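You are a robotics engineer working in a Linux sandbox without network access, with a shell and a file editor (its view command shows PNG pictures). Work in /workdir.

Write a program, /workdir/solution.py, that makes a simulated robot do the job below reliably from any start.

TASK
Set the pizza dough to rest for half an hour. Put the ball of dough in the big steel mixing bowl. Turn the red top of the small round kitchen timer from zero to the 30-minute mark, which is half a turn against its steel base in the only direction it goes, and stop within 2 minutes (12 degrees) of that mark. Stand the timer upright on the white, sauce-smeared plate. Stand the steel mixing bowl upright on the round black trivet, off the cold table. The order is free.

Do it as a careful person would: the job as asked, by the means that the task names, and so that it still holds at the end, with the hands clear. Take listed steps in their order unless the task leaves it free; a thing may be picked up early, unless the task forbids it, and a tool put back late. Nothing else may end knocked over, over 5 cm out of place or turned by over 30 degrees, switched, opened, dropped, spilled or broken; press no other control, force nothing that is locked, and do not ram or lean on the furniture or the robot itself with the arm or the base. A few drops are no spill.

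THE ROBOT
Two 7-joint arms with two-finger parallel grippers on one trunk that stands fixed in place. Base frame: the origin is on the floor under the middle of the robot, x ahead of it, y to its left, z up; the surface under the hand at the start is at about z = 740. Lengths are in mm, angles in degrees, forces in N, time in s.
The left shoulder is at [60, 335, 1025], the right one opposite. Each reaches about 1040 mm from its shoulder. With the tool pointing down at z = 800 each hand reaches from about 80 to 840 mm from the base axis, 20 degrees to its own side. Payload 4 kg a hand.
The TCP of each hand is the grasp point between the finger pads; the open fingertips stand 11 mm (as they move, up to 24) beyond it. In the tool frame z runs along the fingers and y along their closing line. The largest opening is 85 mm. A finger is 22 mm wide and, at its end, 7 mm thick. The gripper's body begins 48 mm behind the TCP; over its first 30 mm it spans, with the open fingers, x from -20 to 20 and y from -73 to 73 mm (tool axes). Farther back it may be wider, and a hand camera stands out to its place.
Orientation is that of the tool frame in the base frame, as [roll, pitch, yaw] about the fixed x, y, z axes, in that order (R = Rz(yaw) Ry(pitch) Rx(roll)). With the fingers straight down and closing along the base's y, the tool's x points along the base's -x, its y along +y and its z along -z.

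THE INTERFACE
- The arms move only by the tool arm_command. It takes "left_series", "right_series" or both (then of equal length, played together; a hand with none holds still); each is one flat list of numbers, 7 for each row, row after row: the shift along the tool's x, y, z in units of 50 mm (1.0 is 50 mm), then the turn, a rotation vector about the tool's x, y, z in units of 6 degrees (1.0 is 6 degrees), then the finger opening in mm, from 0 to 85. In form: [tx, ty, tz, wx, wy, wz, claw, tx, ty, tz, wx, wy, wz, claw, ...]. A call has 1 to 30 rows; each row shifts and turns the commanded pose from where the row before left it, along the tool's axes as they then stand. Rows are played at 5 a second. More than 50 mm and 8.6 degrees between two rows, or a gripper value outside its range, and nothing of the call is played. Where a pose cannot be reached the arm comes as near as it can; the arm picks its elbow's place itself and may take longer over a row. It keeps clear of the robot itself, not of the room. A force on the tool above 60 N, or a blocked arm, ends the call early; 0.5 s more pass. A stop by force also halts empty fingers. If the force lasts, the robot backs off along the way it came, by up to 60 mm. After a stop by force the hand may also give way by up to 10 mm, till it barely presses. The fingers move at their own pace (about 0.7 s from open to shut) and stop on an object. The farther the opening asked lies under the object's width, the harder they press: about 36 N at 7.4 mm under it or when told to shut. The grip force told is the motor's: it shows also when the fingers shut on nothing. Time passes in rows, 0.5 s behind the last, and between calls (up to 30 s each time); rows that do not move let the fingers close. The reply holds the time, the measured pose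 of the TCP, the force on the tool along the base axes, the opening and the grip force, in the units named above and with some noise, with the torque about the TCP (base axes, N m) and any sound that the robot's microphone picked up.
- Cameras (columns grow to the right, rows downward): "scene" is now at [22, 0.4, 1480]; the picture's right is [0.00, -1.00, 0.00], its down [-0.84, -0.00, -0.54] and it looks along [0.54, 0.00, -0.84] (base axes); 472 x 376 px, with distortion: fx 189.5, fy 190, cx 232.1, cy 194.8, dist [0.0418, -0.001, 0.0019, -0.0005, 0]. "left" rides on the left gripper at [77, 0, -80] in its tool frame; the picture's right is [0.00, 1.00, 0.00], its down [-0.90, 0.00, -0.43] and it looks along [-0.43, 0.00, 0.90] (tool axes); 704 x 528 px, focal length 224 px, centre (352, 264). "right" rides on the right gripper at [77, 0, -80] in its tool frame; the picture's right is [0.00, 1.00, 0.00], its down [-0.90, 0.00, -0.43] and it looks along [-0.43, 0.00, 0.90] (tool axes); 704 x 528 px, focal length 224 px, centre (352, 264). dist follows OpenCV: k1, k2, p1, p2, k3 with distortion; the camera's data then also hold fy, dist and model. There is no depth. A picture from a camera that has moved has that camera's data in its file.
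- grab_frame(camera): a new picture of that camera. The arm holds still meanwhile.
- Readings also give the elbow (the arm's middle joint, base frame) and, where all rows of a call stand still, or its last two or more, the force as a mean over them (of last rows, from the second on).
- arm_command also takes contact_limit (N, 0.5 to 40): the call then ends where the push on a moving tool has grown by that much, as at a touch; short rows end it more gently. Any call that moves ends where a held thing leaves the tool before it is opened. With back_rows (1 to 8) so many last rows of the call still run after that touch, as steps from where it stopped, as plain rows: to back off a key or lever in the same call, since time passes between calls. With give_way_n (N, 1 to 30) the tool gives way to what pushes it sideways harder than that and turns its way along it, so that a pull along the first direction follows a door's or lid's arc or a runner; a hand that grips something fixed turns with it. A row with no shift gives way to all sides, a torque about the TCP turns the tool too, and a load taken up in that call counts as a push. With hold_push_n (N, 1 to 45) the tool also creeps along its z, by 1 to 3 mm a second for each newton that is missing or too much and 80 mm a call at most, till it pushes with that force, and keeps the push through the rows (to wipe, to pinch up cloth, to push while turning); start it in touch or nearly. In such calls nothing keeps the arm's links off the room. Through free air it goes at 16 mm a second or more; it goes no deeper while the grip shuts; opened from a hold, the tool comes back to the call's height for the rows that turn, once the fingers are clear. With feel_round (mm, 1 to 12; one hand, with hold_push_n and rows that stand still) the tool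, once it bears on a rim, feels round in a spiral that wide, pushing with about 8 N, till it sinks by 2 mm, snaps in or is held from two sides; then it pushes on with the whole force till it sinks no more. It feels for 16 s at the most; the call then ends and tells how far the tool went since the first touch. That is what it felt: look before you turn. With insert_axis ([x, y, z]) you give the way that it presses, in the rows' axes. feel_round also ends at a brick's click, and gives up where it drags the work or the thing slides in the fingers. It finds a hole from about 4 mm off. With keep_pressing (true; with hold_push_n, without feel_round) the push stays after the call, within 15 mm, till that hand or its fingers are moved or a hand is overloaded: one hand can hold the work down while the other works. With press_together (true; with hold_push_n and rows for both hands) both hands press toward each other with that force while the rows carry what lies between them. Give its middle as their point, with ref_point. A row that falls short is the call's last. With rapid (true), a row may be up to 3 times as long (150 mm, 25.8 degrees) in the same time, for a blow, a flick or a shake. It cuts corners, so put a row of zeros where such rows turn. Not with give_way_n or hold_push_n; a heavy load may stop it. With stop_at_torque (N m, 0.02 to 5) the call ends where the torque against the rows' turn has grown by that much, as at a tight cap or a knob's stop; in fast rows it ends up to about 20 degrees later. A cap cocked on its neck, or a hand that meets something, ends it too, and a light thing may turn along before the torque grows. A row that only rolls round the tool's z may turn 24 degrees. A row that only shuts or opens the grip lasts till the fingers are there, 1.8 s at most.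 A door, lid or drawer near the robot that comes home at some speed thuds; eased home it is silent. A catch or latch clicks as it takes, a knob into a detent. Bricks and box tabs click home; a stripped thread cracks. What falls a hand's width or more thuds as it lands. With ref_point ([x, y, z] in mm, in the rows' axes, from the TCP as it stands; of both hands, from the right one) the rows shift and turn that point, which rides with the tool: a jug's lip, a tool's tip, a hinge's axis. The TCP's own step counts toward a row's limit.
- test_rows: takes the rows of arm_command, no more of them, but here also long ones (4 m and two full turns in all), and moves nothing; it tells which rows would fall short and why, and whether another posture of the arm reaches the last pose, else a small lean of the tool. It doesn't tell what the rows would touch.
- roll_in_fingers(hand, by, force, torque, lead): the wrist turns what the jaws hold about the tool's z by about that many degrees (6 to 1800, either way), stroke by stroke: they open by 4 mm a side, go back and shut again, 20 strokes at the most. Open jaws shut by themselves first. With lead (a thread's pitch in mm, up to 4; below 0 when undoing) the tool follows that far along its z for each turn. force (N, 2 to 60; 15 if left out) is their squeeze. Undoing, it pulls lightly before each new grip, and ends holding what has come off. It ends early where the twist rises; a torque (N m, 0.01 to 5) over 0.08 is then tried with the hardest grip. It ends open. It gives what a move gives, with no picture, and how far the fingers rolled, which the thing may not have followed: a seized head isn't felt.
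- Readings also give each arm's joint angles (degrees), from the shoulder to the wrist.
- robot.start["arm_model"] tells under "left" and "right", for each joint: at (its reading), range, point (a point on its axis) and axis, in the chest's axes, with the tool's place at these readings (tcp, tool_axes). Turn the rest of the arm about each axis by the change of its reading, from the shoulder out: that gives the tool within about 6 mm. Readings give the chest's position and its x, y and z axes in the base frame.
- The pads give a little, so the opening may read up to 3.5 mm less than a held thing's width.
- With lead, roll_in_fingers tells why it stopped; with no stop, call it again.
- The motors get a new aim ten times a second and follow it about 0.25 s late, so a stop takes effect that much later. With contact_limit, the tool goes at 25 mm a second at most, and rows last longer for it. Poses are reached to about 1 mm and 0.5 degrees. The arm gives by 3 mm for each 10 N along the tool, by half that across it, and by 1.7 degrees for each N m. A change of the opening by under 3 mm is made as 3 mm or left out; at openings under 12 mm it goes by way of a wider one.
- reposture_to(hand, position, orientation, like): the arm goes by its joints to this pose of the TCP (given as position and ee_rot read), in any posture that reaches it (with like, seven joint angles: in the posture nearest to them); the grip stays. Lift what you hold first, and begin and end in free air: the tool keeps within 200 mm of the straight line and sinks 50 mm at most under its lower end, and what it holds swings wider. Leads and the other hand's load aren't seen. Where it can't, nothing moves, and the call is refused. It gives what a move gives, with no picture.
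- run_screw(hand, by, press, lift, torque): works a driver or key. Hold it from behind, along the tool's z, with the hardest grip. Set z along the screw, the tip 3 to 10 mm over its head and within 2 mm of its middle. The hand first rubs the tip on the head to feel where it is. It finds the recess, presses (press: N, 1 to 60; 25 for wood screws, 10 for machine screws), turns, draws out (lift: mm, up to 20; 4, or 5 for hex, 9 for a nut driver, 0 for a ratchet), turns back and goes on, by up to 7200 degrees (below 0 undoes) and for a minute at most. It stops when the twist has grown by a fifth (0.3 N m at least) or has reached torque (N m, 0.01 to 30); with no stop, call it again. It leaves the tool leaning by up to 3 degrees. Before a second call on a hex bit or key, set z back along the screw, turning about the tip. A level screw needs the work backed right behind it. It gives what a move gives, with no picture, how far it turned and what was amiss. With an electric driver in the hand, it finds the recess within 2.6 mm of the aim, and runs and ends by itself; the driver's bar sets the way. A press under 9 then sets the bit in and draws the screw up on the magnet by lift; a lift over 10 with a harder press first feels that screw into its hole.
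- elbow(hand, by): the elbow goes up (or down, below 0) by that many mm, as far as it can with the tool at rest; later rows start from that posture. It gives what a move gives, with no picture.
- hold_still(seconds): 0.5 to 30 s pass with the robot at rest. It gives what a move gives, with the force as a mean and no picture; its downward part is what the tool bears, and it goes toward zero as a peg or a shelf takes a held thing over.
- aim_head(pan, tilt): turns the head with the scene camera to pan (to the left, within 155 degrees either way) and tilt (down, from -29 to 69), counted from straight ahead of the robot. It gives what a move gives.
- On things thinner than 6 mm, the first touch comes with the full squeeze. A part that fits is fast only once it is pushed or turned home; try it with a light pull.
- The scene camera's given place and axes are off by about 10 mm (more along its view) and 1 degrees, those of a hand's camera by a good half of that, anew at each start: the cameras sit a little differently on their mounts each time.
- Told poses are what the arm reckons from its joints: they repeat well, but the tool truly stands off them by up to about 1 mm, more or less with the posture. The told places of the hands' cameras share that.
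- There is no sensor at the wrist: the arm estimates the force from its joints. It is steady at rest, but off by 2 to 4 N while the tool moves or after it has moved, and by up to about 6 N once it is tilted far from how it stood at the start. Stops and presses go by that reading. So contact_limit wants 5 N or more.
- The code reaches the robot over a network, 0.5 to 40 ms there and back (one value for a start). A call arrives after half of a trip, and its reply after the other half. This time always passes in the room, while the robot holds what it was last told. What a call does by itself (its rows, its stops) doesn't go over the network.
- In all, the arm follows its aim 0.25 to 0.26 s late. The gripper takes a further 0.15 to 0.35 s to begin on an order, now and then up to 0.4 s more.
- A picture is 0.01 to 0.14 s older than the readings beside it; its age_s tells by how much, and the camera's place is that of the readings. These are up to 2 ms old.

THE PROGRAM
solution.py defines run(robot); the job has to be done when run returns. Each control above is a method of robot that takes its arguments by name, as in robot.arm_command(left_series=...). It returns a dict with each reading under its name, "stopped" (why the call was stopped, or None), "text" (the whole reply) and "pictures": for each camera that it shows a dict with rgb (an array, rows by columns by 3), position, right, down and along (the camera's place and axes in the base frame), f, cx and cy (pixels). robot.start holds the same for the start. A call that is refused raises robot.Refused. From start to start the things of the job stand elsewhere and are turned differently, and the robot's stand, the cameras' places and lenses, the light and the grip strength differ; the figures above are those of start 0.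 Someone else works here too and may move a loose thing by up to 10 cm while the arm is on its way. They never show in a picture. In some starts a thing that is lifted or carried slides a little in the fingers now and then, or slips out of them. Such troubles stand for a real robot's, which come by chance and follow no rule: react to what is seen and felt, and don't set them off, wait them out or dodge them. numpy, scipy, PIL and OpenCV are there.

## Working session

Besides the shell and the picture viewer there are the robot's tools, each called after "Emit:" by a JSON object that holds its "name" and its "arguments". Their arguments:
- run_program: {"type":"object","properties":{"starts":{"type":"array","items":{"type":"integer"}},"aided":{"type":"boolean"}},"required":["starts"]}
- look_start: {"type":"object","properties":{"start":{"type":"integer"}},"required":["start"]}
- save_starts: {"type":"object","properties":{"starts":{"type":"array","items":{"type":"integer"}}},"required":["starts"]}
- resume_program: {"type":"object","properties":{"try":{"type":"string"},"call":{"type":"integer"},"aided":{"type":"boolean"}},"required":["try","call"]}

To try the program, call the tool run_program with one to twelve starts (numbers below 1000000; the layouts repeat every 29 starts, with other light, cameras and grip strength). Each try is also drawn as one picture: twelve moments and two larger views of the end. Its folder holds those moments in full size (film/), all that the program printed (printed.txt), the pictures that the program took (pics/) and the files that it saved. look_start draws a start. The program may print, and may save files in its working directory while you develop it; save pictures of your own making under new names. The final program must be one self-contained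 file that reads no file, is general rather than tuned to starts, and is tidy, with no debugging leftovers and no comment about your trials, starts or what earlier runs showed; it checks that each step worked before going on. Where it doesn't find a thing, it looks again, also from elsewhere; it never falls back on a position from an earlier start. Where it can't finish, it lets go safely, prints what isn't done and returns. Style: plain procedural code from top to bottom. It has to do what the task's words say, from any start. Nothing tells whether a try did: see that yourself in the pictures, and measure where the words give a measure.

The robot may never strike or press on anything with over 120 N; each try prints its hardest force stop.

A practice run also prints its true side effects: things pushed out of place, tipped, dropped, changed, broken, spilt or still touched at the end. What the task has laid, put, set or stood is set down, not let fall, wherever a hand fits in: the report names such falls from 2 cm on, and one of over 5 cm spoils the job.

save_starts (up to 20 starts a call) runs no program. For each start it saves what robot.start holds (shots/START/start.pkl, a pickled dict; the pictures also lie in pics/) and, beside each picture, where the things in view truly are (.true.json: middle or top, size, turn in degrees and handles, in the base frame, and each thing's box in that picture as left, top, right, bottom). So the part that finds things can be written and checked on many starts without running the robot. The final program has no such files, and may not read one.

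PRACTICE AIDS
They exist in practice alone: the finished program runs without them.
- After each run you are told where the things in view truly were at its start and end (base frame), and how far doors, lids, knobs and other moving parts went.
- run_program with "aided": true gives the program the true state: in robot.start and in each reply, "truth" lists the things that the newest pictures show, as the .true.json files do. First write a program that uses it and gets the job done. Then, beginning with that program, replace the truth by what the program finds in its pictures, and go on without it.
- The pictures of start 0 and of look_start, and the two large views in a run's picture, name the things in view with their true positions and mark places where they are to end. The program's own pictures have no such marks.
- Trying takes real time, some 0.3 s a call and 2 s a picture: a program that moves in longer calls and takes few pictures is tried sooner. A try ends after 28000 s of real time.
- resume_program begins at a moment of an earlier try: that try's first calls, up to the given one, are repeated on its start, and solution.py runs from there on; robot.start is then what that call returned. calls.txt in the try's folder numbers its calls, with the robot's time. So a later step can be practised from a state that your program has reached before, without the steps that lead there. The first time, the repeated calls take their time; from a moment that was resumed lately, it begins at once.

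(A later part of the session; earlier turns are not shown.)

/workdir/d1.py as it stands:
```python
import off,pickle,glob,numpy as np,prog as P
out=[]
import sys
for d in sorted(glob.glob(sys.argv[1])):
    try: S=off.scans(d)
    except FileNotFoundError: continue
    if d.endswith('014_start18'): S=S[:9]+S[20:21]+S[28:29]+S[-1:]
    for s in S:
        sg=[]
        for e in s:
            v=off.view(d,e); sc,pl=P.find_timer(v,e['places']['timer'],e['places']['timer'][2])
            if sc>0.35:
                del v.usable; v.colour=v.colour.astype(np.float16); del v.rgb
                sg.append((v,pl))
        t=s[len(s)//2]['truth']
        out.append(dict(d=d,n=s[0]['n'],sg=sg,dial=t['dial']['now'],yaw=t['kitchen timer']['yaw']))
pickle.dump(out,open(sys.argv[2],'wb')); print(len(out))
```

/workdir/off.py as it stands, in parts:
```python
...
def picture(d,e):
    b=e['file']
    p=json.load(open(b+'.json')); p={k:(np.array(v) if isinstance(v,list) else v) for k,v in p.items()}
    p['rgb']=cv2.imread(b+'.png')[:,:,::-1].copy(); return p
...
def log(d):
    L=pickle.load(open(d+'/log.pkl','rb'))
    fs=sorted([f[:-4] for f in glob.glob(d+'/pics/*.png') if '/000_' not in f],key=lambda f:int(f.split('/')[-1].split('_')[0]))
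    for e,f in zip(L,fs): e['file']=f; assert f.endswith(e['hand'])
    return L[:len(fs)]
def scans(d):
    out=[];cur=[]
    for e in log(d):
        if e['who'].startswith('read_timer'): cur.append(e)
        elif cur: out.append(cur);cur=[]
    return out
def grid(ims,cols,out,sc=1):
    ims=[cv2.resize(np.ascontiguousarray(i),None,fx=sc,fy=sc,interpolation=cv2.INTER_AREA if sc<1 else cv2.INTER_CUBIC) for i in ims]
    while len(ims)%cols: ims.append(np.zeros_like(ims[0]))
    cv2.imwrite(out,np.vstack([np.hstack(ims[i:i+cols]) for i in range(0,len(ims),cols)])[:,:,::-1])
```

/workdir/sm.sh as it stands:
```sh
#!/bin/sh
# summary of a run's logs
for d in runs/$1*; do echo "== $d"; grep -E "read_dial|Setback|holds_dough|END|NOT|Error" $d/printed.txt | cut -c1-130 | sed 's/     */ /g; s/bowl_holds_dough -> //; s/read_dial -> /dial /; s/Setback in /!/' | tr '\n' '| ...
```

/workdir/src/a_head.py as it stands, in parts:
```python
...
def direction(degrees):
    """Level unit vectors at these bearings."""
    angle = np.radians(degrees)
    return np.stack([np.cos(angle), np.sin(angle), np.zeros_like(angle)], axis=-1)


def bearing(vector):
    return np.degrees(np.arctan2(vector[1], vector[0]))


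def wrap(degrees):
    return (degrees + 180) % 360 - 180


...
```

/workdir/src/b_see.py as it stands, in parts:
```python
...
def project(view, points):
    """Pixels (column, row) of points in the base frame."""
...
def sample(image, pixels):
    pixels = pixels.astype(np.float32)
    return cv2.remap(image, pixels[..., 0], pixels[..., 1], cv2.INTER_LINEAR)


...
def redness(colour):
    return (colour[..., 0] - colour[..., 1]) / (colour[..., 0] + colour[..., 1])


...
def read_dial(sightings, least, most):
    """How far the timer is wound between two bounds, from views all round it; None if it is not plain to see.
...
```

Emit:
{"name": "run_program", "arguments": {"starts": [87,89,92,94,96,97,99,103,108,109,110,112], "aided": true}}

```text
start 87: the program ran to its end; ended at 179 s after 107 calls; force stops 0; side effects: none; picture: runs/017_start87/film.png
truly, at the start (base frame, mm): dough ball middle [820.0, -50.0, 765.0]; steel mixing bowl middle [690.0, 276.0, 802.0], turned 62.0 degrees; dial middle [460.0, 31.0, 788.0], turned to 0.0 degrees (shut 0.0, open 355.0); kitchen timer middle [460.0, 31.0, 757.0], turned 78.0 degrees; side plate middle [513.0, -408.0, 750.0], turned -105.0 degrees; trivet middle [828.0, -212.0, 749.0], turned 179.0 degrees
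truly, at the end (base frame, mm): dough ball middle [824.0, -210.0, 790.0]; steel mixing bowl middle [830.0, -207.0, 820.0], turned 68.0 degrees; dial middle [519.0, -410.0, 794.0], turned to 177.3 degrees (shut 0.0, open 355.0); kitchen timer middle [519.0, -410.0, 763.0], turned 32.0 degrees; side plate middle [513.0, -408.0, 750.0], turned -105.0 degrees; trivet middle [828.0, -212.0, 749.0], turned 179.0 degrees; kitchen scale tare button middle [704.0, -475.0, 759.0], slid to -0.0 (shut 0.0, open 2.0)
truly, parts that move: dial turns from 0 (shut) to 355 (open) degrees: 0 at the start, 0 to 183.9 on the way, 177.3 at the end; kitchen scale tare button slides from 0 (shut) to 2 (open) mm: -0 at the start, -0 to -0 on the way, -0 at the end

start 89: the program ran to its end; ended at 186 s after 116 calls; force stops 0; side effects: none; picture: runs/017_start89/film.png
truly, at the start (base frame, mm): dough ball middle [820.0, 0.0, 765.0]; steel mixing bowl middle [715.0, 293.0, 802.0], turned 63.0 degrees; dial middle [511.0, 20.0, 788.0], turned to 0.0 degrees (shut 0.0, open 355.0); kitchen timer middle [511.0, 20.0, 757.0], turned 170.0 degrees; side plate middle [507.0, -257.0, 750.0], turned -153.0 degrees; trivet middle [800.0, -180.0, 749.0], turned -90.0 degrees
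truly, at the end (base frame, mm): dough ball middle [791.0, -184.0, 790.0]; steel mixing bowl middle [795.0, -181.0, 820.0], turned 63.0 degrees; dial middle [510.0, -256.0, 794.0], turned to 177.0 degrees (shut 0.0, open 355.0); kitchen timer middle [510.0, -256.0, 763.0], turned 166.0 degrees; side plate middle [507.0, -257.0, 750.0], turned -153.0 degrees; trivet middle [800.0, -180.0, 749.0], turned -90.0 degrees; kitchen scale tare button middle [704.0, -425.0, 759.0], slid to -0.0 (shut 0.0, open 2.0)
truly, parts that move: dial turns from 0 (shut) to 355 (open) degrees: 0 at the start, 0 to 183.4 on the way, 177 at the end; kitchen scale tare button slides from 0 (shut) to 2 (open) mm: -0 at the start, -0 to -0 on the way, -0 at the end

start 92: the program ran to its end; ended at 191 s after 116 calls; force stops 0; side effects: none; picture: runs/017_start92/film.png
truly, at the start (base frame, mm): dough ball middle [770.0, -50.0, 765.0]; steel mixing bowl middle [719.0, 242.0, 802.0], turned 174.0 degrees; dial middle [594.0, -18.0, 788.0], turned to 0.0 degrees (shut 0.0, open 355.0); kitchen timer middle [594.0, -18.0, 757.0], turned 135.0 degrees; side plate middle [440.0, -364.0, 750.0], turned 84.0 degrees; trivet middle [750.0, -230.0, 749.0], turned -90.0 degrees
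truly, at the end (base frame, mm): dough ball middle [737.0, -237.0, 789.0]; steel mixing bowl middle [740.0, -235.0, 820.0], turned 175.0 degrees; dial middle [444.0, -364.0, 794.0], turned to 176.9 degrees (shut 0.0, open 355.0); kitchen timer middle [444.0, -364.0, 763.0], turned -149.0 degrees; side plate middle [440.0, -364.0, 750.0], turned 84.0 degrees; trivet middle [750.0, -230.0, 749.0], turned -90.0 degrees; kitchen scale tare button middle [654.0, -475.0, 759.0], slid to -0.0 (shut 0.0, open 2.0); kitchen scale middle [740.0, -420.0, 749.0], turned -90.0 degrees
truly, parts that move: dial turns from 0 (shut) to 355 (open) degrees: 0 at the start, 0 to 183.4 on the way, 176.9 at the end; kitchen scale tare button slides from 0 (shut) to 2 (open) mm: -0 at the start, -0 to -0 on the way, -0 at the end

start 94: the program ran to its end; ended at 166 s after 104 calls; force stops 0; side effects: none; picture: runs/017_start94/film.png
truly, at the start (base frame, mm): dough ball middle [820.0, 0.0, 765.0]; steel mixing bowl middle [768.0, 270.0, 802.0], turned 97.0 degrees; dial middle [463.0, 103.0, 788.0], turned to 0.0 degrees (shut 0.0, open 355.0); kitchen timer middle [463.0, 103.0, 757.0], turned -108.0 degrees; side plate middle [497.0, -208.0, 750.0], turned -96.0 degrees; trivet middle [789.0, -174.0, 749.0], turned 5.0 degrees
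truly, at the end (base frame, mm): dough ball middle [782.0, -177.0, 790.0]; steel mixing bowl middle [787.0, -175.0, 820.0], turned 99.0 degrees; dial middle [501.0, -206.0, 794.0], turned to 178.2 degrees (shut 0.0, open 355.0); kitchen timer middle [501.0, -206.0, 763.0], turned -140.0 degrees; side plate middle [497.0, -208.0, 750.0], turned -96.0 degrees; trivet middle [789.0, -174.0, 749.0], turned 5.0 degrees; kitchen scale tare button middle [704.0, -425.0, 759.0], slid to -0.0 (shut 0.0, open 2.0)
truly, parts that move: dial turns from 0 (shut) to 355 (open) degrees: 0 at the start, 0 to 184.6 on the way, 178.2 at the end; kitchen scale tare button slides from 0 (shut) to 2 (open) mm: -0 at the start, -0 to -0 on the way, -0 at the end

start 96: the program ran to its end; ended at 201 s after 134 calls; force stops 0; side effects: none; picture: runs/017_start96/film.png
truly, at the start (base frame, mm): dough ball middle [820.0, -50.0, 765.0]; steel mixing bowl middle [748.0, 209.0, 802.0], turned 176.0 degrees; dial middle [521.0, 29.0, 788.0], turned to 0.0 degrees (shut 0.0, open 355.0); kitchen timer middle [521.0, 29.0, 757.0], turned -66.0 degrees; side plate middle [508.0, -254.0, 750.0], turned -129.0 degrees; trivet middle [800.0, -230.0, 749.0], turned -90.0 degrees
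truly, at the end (base frame, mm): dough ball middle [793.0, -234.0, 789.0]; steel mixing bowl middle [797.0, -233.0, 820.0], turned 177.0 degrees; dial middle [513.0, -250.0, 794.0], turned to 178.2 degrees (shut 0.0, open 355.0); kitchen timer middle [513.0, -250.0, 763.0], turned -105.0 degrees; side plate middle [508.0, -254.0, 750.0], turned -129.0 degrees; trivet middle [800.0, -230.0, 749.0], turned -90.0 degrees; kitchen scale tare button middle [704.0, -475.0, 759.0], slid to -0.0 (shut 0.0, open 2.0)
truly, parts that move: dial turns from 0 (shut) to 355 (open) degrees: 0 at the start, 0 to 184.4 on the way, 178.2 at the end; kitchen scale tare button slides from 0 (shut) to 2 (open) mm: -0 at the start, -0 to -0 on the way, -0 at the end

start 97: the program ran to its end; ended at 167 s after 103 calls; force stops 0; side effects: none; picture: runs/017_start97/film.png
truly, at the start (base frame, mm): dough ball middle [820.0, 0.0, 765.0]; steel mixing bowl middle [742.0, 232.0, 802.0], turned -107.0 degrees; dial middle [532.0, -33.0, 788.0], turned to 0.0 degrees (shut 0.0, open 355.0); kitchen timer middle [532.0, -33.0, 757.0], turned 38.0 degrees; side plate middle [512.0, -293.0, 750.0], turned 116.0 degrees; trivet middle [800.0, -180.0, 749.0], turned -90.0 degrees
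truly, at the end (base frame, mm): dough ball middle [792.0, -181.0, 790.0]; steel mixing bowl middle [796.0, -182.0, 820.0], turned -106.0 degrees; dial middle [512.0, -295.0, 794.0], turned to 179.0 degrees (shut 0.0, open 355.0); kitchen timer middle [512.0, -295.0, 763.0], turned 8.0 degrees; side plate middle [512.0, -293.0, 750.0], turned 116.0 degrees; trivet middle [800.0, -180.0, 749.0], turned -90.0 degrees; kitchen scale tare button middle [704.0, -425.0, 759.0], slid to -0.0 (shut 0.0, open 2.0)
truly, parts that move: dial turns from 0 (shut) to 355 (open) degrees: 0 at the start, 0 to 185.3 on the way, 179 at the end; kitchen scale tare button slides from 0 (shut) to 2 (open) mm: -0 at the start, -0 to -0 on the way, -0 at the end

start 99: the program ran to its end; ended at 454 s after 361 calls; force stops 0; side effects: none; picture: runs/017_start99/film.png
truly, at the start (base frame, mm): dough ball middle [870.0, 50.0, 765.0]; steel mixing bowl middle [764.0, 311.0, 802.0], turned 72.0 degrees; dial middle [513.0, 212.0, 788.0], turned to 0.0 degrees (shut 0.0, open 355.0); kitchen timer middle [513.0, 212.0, 757.0], turned -91.0 degrees; side plate middle [620.0, 25.0, 750.0], turned 174.0 degrees; trivet middle [850.0, -130.0, 749.0], turned -90.0 degrees
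truly, at the end (base frame, mm): dough ball middle [837.0, -139.0, 790.0]; steel mixing bowl middle [842.0, -140.0, 820.0], turned 74.0 degrees; dial middle [627.0, 19.0, 794.0], turned to 147.0 degrees (shut 0.0, open 355.0); kitchen timer middle [627.0, 19.0, 763.0], turned -110.0 degrees; side plate middle [620.0, 25.0, 750.0], turned 174.0 degrees; trivet middle [850.0, -130.0, 749.0], turned -90.0 degrees; kitchen scale tare button middle [754.0, -375.0, 759.0], slid to -0.0 (shut 0.0, open 2.0)
truly, parts that move: dial turns from 0 (shut) to 355 (open) degrees: 0 at the start, 0 to 181.7 on the way, 147 at the end; kitchen scale tare button slides from 0 (shut) to 2 (open) mm: -0 at the start, -0 to -0 on the way, -0 at the end

start 103: the program ran to its end; ended at 196 s after 135 calls; force stops 0; side effects: none; picture: runs/017_start103/film.png
truly, at the start (base frame, mm): dough ball middle [820.0, 0.0, 765.0]; steel mixing bowl middle [737.0, 281.0, 802.0], turned -144.0 degrees; dial middle [597.0, -128.0, 788.0], turned to 0.0 degrees (shut 0.0, open 355.0); kitchen timer middle [597.0, -128.0, 757.0], turned 154.0 degrees; side plate middle [531.0, -330.0, 750.0], turned 154.0 degrees; trivet middle [800.0, -180.0, 749.0], turned -90.0 degrees
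truly, at the end (base frame, mm): dough ball middle [796.0, -191.0, 790.0]; steel mixing bowl middle [799.0, -187.0, 820.0], turned -143.0 degrees; dial middle [541.0, -327.0, 794.0], turned to 177.4 degrees (shut 0.0, open 355.0); kitchen timer middle [541.0, -327.0, 763.0], turned 120.0 degrees; side plate middle [531.0, -330.0, 750.0], turned 154.0 degrees; trivet middle [800.0, -180.0, 749.0], turned -90.0 degrees; kitchen scale tare button middle [704.0, -425.0, 759.0], slid to -0.0 (shut 0.0, open 2.0)
truly, parts that move: dial turns from 0 (shut) to 355 (open) degrees: 0 at the start, 0 to 183.3 on the way, 177.4 at the end; kitchen scale tare button slides from 0 (shut) to 2 (open) mm: -0 at the start, -0 to -0 on the way, -0 at the end

start 108: the program ran to its end; ended at 187 s after 116 calls; force stops 0; side effects: none; picture: runs/017_start108/film.png
truly, at the start (base frame, mm): dough ball middle [770.0, -50.0, 765.0]; steel mixing bowl middle [635.0, 284.0, 802.0], turned 103.0 degrees; dial middle [578.0, 13.0, 788.0], turned to 0.0 degrees (shut 0.0, open 355.0); kitchen timer middle [578.0, 13.0, 757.0], turned -43.0 degrees; side plate middle [497.0, -338.0, 750.0], turned 176.0 degrees; trivet middle [750.0, -230.0, 749.0], turned -90.0 degrees
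truly, at the end (base frame, mm): dough ball middle [744.0, -231.0, 790.0]; steel mixing bowl middle [744.0, -227.0, 820.0], turned 105.0 degrees; dial middle [502.0, -341.0, 794.0], turned to 174.9 degrees (shut 0.0, open 355.0); kitchen timer middle [502.0, -341.0, 763.0], turned 33.0 degrees; side plate middle [497.0, -338.0, 750.0], turned 176.0 degrees; trivet middle [750.0, -230.0, 749.0], turned -90.0 degrees; kitchen scale tare button middle [654.0, -475.0, 759.0], slid to -0.0 (shut 0.0, open 2.0); kitchen scale middle [740.0, -420.0, 749.0], turned -90.0 degrees
truly, parts that move: dial turns from 0 (shut) to 355 (open) degrees: 0 at the start, 0 to 181.1 on the way, 174.9 at the end; kitchen scale tare button slides from 0 (shut) to 2 (open) mm: -0 at the start, -0 to -0 on the way, -0 at the end

start 109: the program ran to its end; ended at 187 s after 114 calls; force stops 0; side effects: none; picture: runs/017_start109/film.png
truly, at the start (base frame, mm): dough ball middle [820.0, 0.0, 765.0]; steel mixing bowl middle [715.0, 251.0, 802.0], turned -179.0 degrees; dial middle [514.0, 60.0, 788.0], turned to 0.0 degrees (shut 0.0, open 355.0); kitchen timer middle [514.0, 60.0, 757.0], turned 108.0 degrees; side plate middle [513.0, -356.0, 750.0], turned 41.0 degrees; trivet middle [800.0, -180.0, 749.0], turned -90.0 degrees
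truly, at the end (base frame, mm): dough ball middle [797.0, -183.0, 790.0]; steel mixing bowl middle [801.0, -179.0, 820.0], turned -179.0 degrees; dial middle [512.0, -355.0, 794.0], turned to 179.4 degrees (shut 0.0, open 355.0); kitchen timer middle [512.0, -355.0, 763.0], turned 60.0 degrees; side plate middle [513.0, -356.0, 750.0], turned 41.0 degrees; trivet middle [800.0, -180.0, 749.0], turned -90.0 degrees; kitchen scale tare button middle [704.0, -425.0, 759.0], slid to -0.0 (shut 0.0, open 2.0)
truly, parts that move: dial turns from 0 (shut) to 355 (open) degrees: 0 at the start, 0 to 185.8 on the way, 179.4 at the end; kitchen scale tare button slides from 0 (shut) to 2 (open) mm: -0 at the start, -0 to -0 on the way, -0 at the end

start 110: the program ran to its end; ended at 167 s after 105 calls; force stops 0; side effects: none; picture: runs/017_start110/film.png
truly, at the start (base frame, mm): dough ball middle [770.0, 0.0, 765.0]; steel mixing bowl middle [689.0, 234.0, 802.0], turned -15.0 degrees; dial middle [430.0, 25.0, 788.0], turned to 0.0 degrees (shut 0.0, open 355.0); kitchen timer middle [430.0, 25.0, 757.0], turned 125.0 degrees; side plate middle [478.0, -303.0, 750.0], turned -93.0 degrees; trivet middle [750.0, -180.0, 749.0], turned -90.0 degrees
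truly, at the end (base frame, mm): dough ball middle [749.0, -178.0, 790.0]; steel mixing bowl middle [750.0, -178.0, 820.0], turned -18.0 degrees; dial middle [484.0, -302.0, 794.0], turned to 177.2 degrees (shut 0.0, open 355.0); kitchen timer middle [484.0, -302.0, 763.0], turned 82.0 degrees; side plate middle [478.0, -303.0, 750.0], turned -93.0 degrees; trivet middle [750.0, -180.0, 749.0], turned -90.0 degrees; kitchen scale tare button middle [654.0, -425.0, 759.0], slid to -0.0 (shut 0.0, open 2.0); kitchen scale middle [740.0, -370.0, 749.0], turned -90.0 degrees
truly, parts that move: dial turns from 0 (shut) to 355 (open) degrees: 0 at the start, 0 to 183.5 on the way, 177.2 at the end; kitchen scale tare button slides from 0 (shut) to 2 (open) mm: -0 at the start, -0 to -0 on the way, -0 at the end

start 112: the program ran to its end; ended at 202 s after 135 calls; force stops 0; side effects: none; picture: runs/017_start112/film.png
truly, at the start (base frame, mm): dough ball middle [820.0, 0.0, 765.0]; steel mixing bowl middle [675.0, 331.0, 802.0], turned 109.0 degrees; dial middle [622.0, 34.0, 788.0], turned to 0.0 degrees (shut 0.0, open 355.0); kitchen timer middle [622.0, 34.0, 757.0], turned 23.0 degrees; side plate middle [504.0, -224.0, 750.0], turned 92.0 degrees; trivet middle [800.0, -180.0, 749.0], turned -90.0 degrees
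truly, at the end (base frame, mm): dough ball middle [795.0, -182.0, 789.0]; steel mixing bowl middle [798.0, -180.0, 820.0], turned 109.0 degrees; dial middle [511.0, -228.0, 794.0], turned to 177.7 degrees (shut 0.0, open 355.0); kitchen timer middle [511.0, -228.0, 763.0], turned -11.0 degrees; side plate middle [504.0, -224.0, 750.0], turned 92.0 degrees; trivet middle [800.0, -180.0, 749.0], turned -90.0 degrees; kitchen scale tare button middle [704.0, -425.0, 759.0], slid to -0.0 (shut 0.0, open 2.0)
truly, parts that move: dial turns from 0 (shut) to 355 (open) degrees: 0 at the start, 0 to 183.9 on the way, 177.7 at the end; kitchen scale tare button slides from 0 (shut) to 2 (open) mm: -0 at the start, -0 to -0 on the way, -0 at the end
```

```bash
cd /workdir && ./sm.sh 017
```

```text
== runs/017_start103
 False | False | True | dial 172.0 172.6| dial 181.0 181.1| True | True |END clock 195.8 calls 135 cpu 5.7|

== runs/017_start108
 False |!put_timer_on_plate: stopped in row 12 (right hand): the force on the tool changed by as much as was asked; the commande| False | False | True | dial 181.0 178.5| True | True |END clock 187.2 calls 116 cpu 6.3|

== runs/017_start109
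 False |!put_timer_on_plate: the timer is no longer where it was| False | False | True | dial 185.0 183.2| True | True |END clock 186.5 calls 114 cpu 6.1|

== runs/017_start110
 False | False | True | dial 182.0 180.8| True | True |END clock 166.8 calls 105 cpu 5.4|

== runs/017_start112
 False | False | True | dial 171.0 171.1| dial 181.0 181.6| True | True |END clock 202.0 calls 135 cpu 5.5|

== runs/017_start87
 False | False | True | dial 183.0 181.2| True | True |END clock 178.5 calls 107 cpu 5.3|

== runs/017_start89
 False |!put_timer_on_plate: the timer is no longer where it was| False | False | True | dial 182.0 180.9| True | True |END clock 185.9 calls 116 cpu 6.0|

== runs/017_start92
 False |!put_timer_on_plate: the timer is no longer where it was| False | False | True | dial 180.0 180.7| True | True |END clock 191.1 calls 116 cpu 6.0|

== runs/017_start94
 False | False | True | dial 181.0 181.9| True | True |END clock 165.5 calls 104 cpu 5.1|

== runs/017_start96
 False | False | True | dial 176.0 175.3| dial 181.0 181.9| True | True |END clock 201.0 calls 134 cpu 5.4|

== runs/017_start97
 False | False | True | dial 182.0 182.6| True | True |END clock 167.2 calls 103 cpu 5.1|

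== runs/017_start99
 False | False | True | dial None 178.8| dial None 178.1|!set_timer: the timer can't be read| True | dial None 174.8| dial None 174.1|!set_timer: the timer can't be read| True | dial None 170.9| dial None 170.1|!set_timer: the timer can't be read| True | dial None 167.0| dial None 166.3|!set_timer: the timer can't be read| True | True | dial None 160.1| dial None 159.4|!set_timer: the timer can't be read| True | dial None 156.2| dial None 155.5|!set_timer: the timer can't be read| True | dial None 152.4| dial None 151.6|!set_timer: the timer can't be read| True | dial None 148.4| dial None 147.7|!set_timer: the timer can't be read| True |NOT done: the timer at 30 minutes|END clock 454.1 calls 361 cpu 12.9|
```

```bash
cd /workdir && python d1.py 'runs/01[67]*' /tmp/scans17.pkl && cat > d7.py <<'EOF'
import pickle,numpy as np,prog as P,sys,inspect,re
src=re.sub(r'return float\(reading\) if .*','return int(reading),round(float(lead),2),round(float(pointer.max()),3),round(float(other_red),3)',inspect.getsource(P.read_dial))
exec(src,P.__dict__)
for i,s in enumerate(pickle.load(open(sys.argv[1],'rb'))):
    for v,_ in s['sg']: v.colour=v.colour.astype(np.float32)
    if s['dial']<300:
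        r=P.read_dial(s['sg'][:6],0,188)
        if abs(r[0]-s['dial'])>2.5 or (r[1]<1 and s['dial']>5) or r[2]<4*r[3]+.02: print(i,s['d'][14:],s['dial'],r,end=' | ')
    del s['sg']
EOF
python d7.py /tmp/scans17.pkl; echo; grep -B6 -A1 -m1 "^Setback" runs/017_start108/printed.txt | sed -E 's/<put_timer_on_plate//' | cut -c1-150; python - <<'EOF'
import off
d='runs/017_start99'
S=off.scans(d)
ims=[off.picture(d,e)['rgb'][190:440,200:500] for s in (S[0],) for e in s[:11]]
off.grid(ims,6,'/tmp/a.png',0.9)
print(S[0][0]['tc'],S[0][0]['mount'])
EOF
```

```text
39
31 99 178.8 (182, 0.91, 0.018, 0.018) | 32 99 174.8 (175, 0.74, 0.017, 0.016) | 33 99 170.9 (173, 0.82, 0.018, 0.017) | 34 99 167.0 (169, 0.85, 0.02, 0.018) | 35 99 160.1 (161, 1.35, 0.017, 0.017) | 36 99 156.2 (-24, 0.47, 0.018, 0.017) | 37 99 152.4 (155, 0.92, 0.022, 0.018) | 38 99 148.4 (151, 1.11, 0.02, 0.019) | 
#7 t22.4 travel<close_in R [580.   11.7 933.1] F[ 0.2 -0.5 -1.2] gap 85.1/0.1 T[578.0, 13.0, 757.0]/0
     timer #8r 0.92 [579.3  13.3 740. ] err [1.3 0.3] 
     bowl #8r 0.37 [646. 280. 740.] err [11. -4.] 
#9 t27.1 close_in R [580.   14.7 852.8] F[ 0.1 -0.3  0.2] gap 85.1/0.1 T[578.0, 13.0, 757.0]/0
     timer #10r 0.89 [579.   13.8 740. ] err [1.  0.8] 
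#11 t30.1 close_in R [580.1  14.6 810.3] F[-0.3 -2.3  0.7] gap 85.1/0.0 T[552.0, 79.0, 757.0]/0 stopped in row 12 (right hand): the force on the tool 
Setback in put_timer_on_plate: stopped in row 12 (right hand): the force on the tool changed by as much as was asked; the commanded pose now lies on t
#12 t31.8 rise<let_go R [580.2  15.7 930. ] F[-0.5 -1.6 -1.1] gap 85.1/0.0
[182.10428 183.80292 189.37985] [-1.50034533  5.26389737  5.21774428  1.03835072 -0.25718878  0.22523821]
```

View /tmp/a.png

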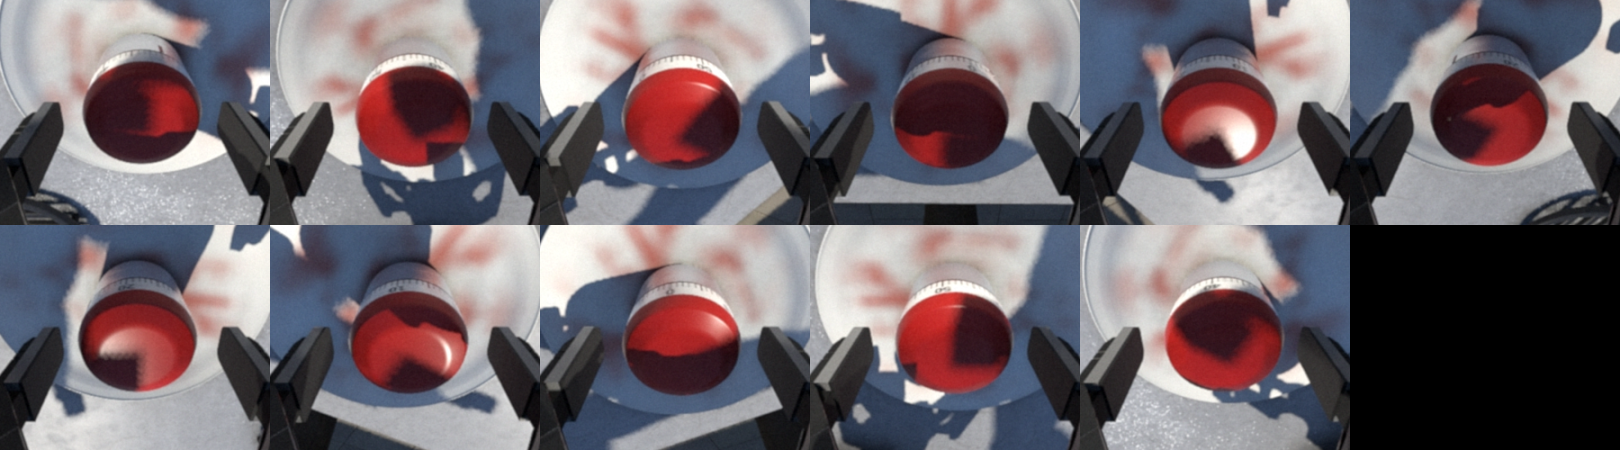

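```bash
cd /workdir && cat > d3.py <<'EOF'
import off,pickle,numpy as np,cv2,prog as P,sys
around=np.arange(360); A=[]
for f in sys.argv[1:]:
  S=pickle.load(open(f,'rb'))
  for s in S:
    s['st']=[]
    for v,pl in s['sg']:
        wall=pl+31*P.direction(around)+np.arange(66,9,-0.5)[:,None,None]*P.UP
        c=np.maximum(P.sample(v.colour.astype(np.float32),P.project(v,wall)),.02)
        s['st'].append((c,np.abs(P.wrap(around-P.bearing(v.position-pl)))))
    del s['sg']
  A+=S
pickle.dump(A,open('/tmp/strips.pkl','wb'))
EOF
python d3.py /tmp/scans14.pkl /tmp/scans17.pkl; cat > d4.py <<'EOF'
import pickle,numpy as np,cv2,prog as P,sys,off
from scipy import ndimage
np.set_printoptions(precision=2,suppress=True,linewidth=220)
S=pickle.load(open('/tmp/strips.pkl','rb')); around=np.arange(360)
def al(c,th):
    c=c[12:]; edge=ndimage.median_filter((P.redness(c[:30])>th).sum(0),9,mode='wrap'); return c[edge+np.arange(56)[:,None],around]
def clos(g,n): return ndimage.grey_closing(g,(1,n) if g.ndim==2 else n,mode='wrap')-g
M={'red':lambda b:clos(-P.redness(b[36:50]).mean(0),11),
'g':lambda b:clos(np.log(b[36:50,:,1]).mean(0),11),
'g40':lambda b:clos(np.log(b[40:50,:,1]).mean(0),11),
'gmed':lambda b:np.median(clos(np.log(b[36:52,:,1]),11),0),
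'gmed38':lambda b:np.median(clos(np.log(b[38:52,:,1]),11),0),
'gr':lambda b:np.median(clos(np.log(b[36:52,:,1])-2*P.redness(b[36:52]),11),0),
}
for th in (.15,.1):
 for k,f in M.items():
    res=[];pk=[];err=[]
    for s in S:
        st=s['st'][:6]; p=np.array([f(al(b,th)) for b,a in st]); w=np.array([np.clip((50-a)/25,0,1) for b,a in st]); w/=w.sum(0)+.05
        p=np.roll(ndimage.uniform_filter1d((p*w).sum(0),5,mode='wrap'),12-int(s['yaw']-90))
        res.append(p[:24].max()/p[24:].max()); pk.append(p[:24].max()); err.append(p[:24].argmax()-12)
    print(th,k,np.sort(res)[:7],np.argsort(res)[:4],np.median(res).round(1),'peak',np.sort(pk)[:3],'err',np.abs(err).max())
ims=[]
for i in (62,67):
  for c,a in S[i]['st'][:6]:
    k=a.argmin(); c=np.roll(c,55-k,1)[:,:110]; ims.append(np.clip(c*200,0,255).astype(np.uint8))
off.grid(ims,6,'/tmp/a.png',1.8)
EOF
python d4.py; grep -A13 -m1 "read_timer<" runs/017_start99/printed.txt | grep "timer #"
```

```text
0.15 red [0.97 1.   1.02 1.08 1.08 1.09 1.1 ] [67 66 62 64] 16.3 peak [0.02 0.02 0.02] err 2
0.15 g [4.08 6.24 6.62 6.89 6.94 7.48 7.61] [62 64 65 63] 15.8 peak [0.21 0.23 0.25] err 2
0.15 g40 [3.56 5.9  6.77 6.81 7.43 7.62 8.1 ] [62 64 65 63] 16.3 peak [0.21 0.22 0.25] err 2
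0.15 gmed [4.39 5.97 7.34 7.44 7.46 8.27 8.35] [62 64 63 65] 16.4 peak [0.21 0.23 0.26] err 2
0.15 gmed38 [4.08 5.95 7.29 7.48 7.82 7.98 8.18] [62 64 63 65] 16.2 peak [0.21 0.22 0.26] err 2
0.15 gr [3.63 3.68 4.11 4.39 4.43 4.5  4.53] [64 62 63 67] 16.6 peak [0.3  0.31 0.31] err 2
0.1 red [0.98 0.98 1.04 1.04 1.12 1.38 1.44] [67 62 63 64] 16.7 peak [0.02 0.02 0.02] err 2
0.1 g [4.19 6.28 6.9  7.64 8.06 8.07 8.33] [62 64 63 68] 15.8 peak [0.21 0.22 0.26] err 2
0.1 g40 [3.72 5.64 6.92 7.13 7.29 7.48 8.44] [62 64 65 42] 16.3 peak [0.21 0.22 0.26] err 2
0.1 gmed [4.63 6.16 7.62 7.65 8.04 8.25 8.28] [62 64 63 42] 16.3 peak [0.2  0.22 0.28] err 2
0.1 gmed38 [4.19 5.93 7.47 7.73 7.84 8.09 8.13] [62 64 63 68] 16.2 peak [0.21 0.22 0.27] err 2
0.1 gr [4.   4.12 4.44 4.63 4.67 4.76 4.99] [64 62 63 66] 16.5 peak [0.32 0.33 0.33] err 2
     timer #70l 0.67 [622.2  18.9 746. ] err [-4.8 -0.1] 
     timer #72l 0.92 [625.8  17.  746. ] err [-1.2 -2. ] 
     timer #74l 0.84 [627.7  17.  746. ] err [ 0.7 -2. ] 
     timer #76l 0.88 [627.5  19.4 746. ] err [0.5 0.4] 
     timer #78l 0.86 [627.6  20.7 746. ] err [0.6 1.7] 
     timer #80l 0.87 [625.8  20.1 746. ] err [-1.2  1.1] 
```

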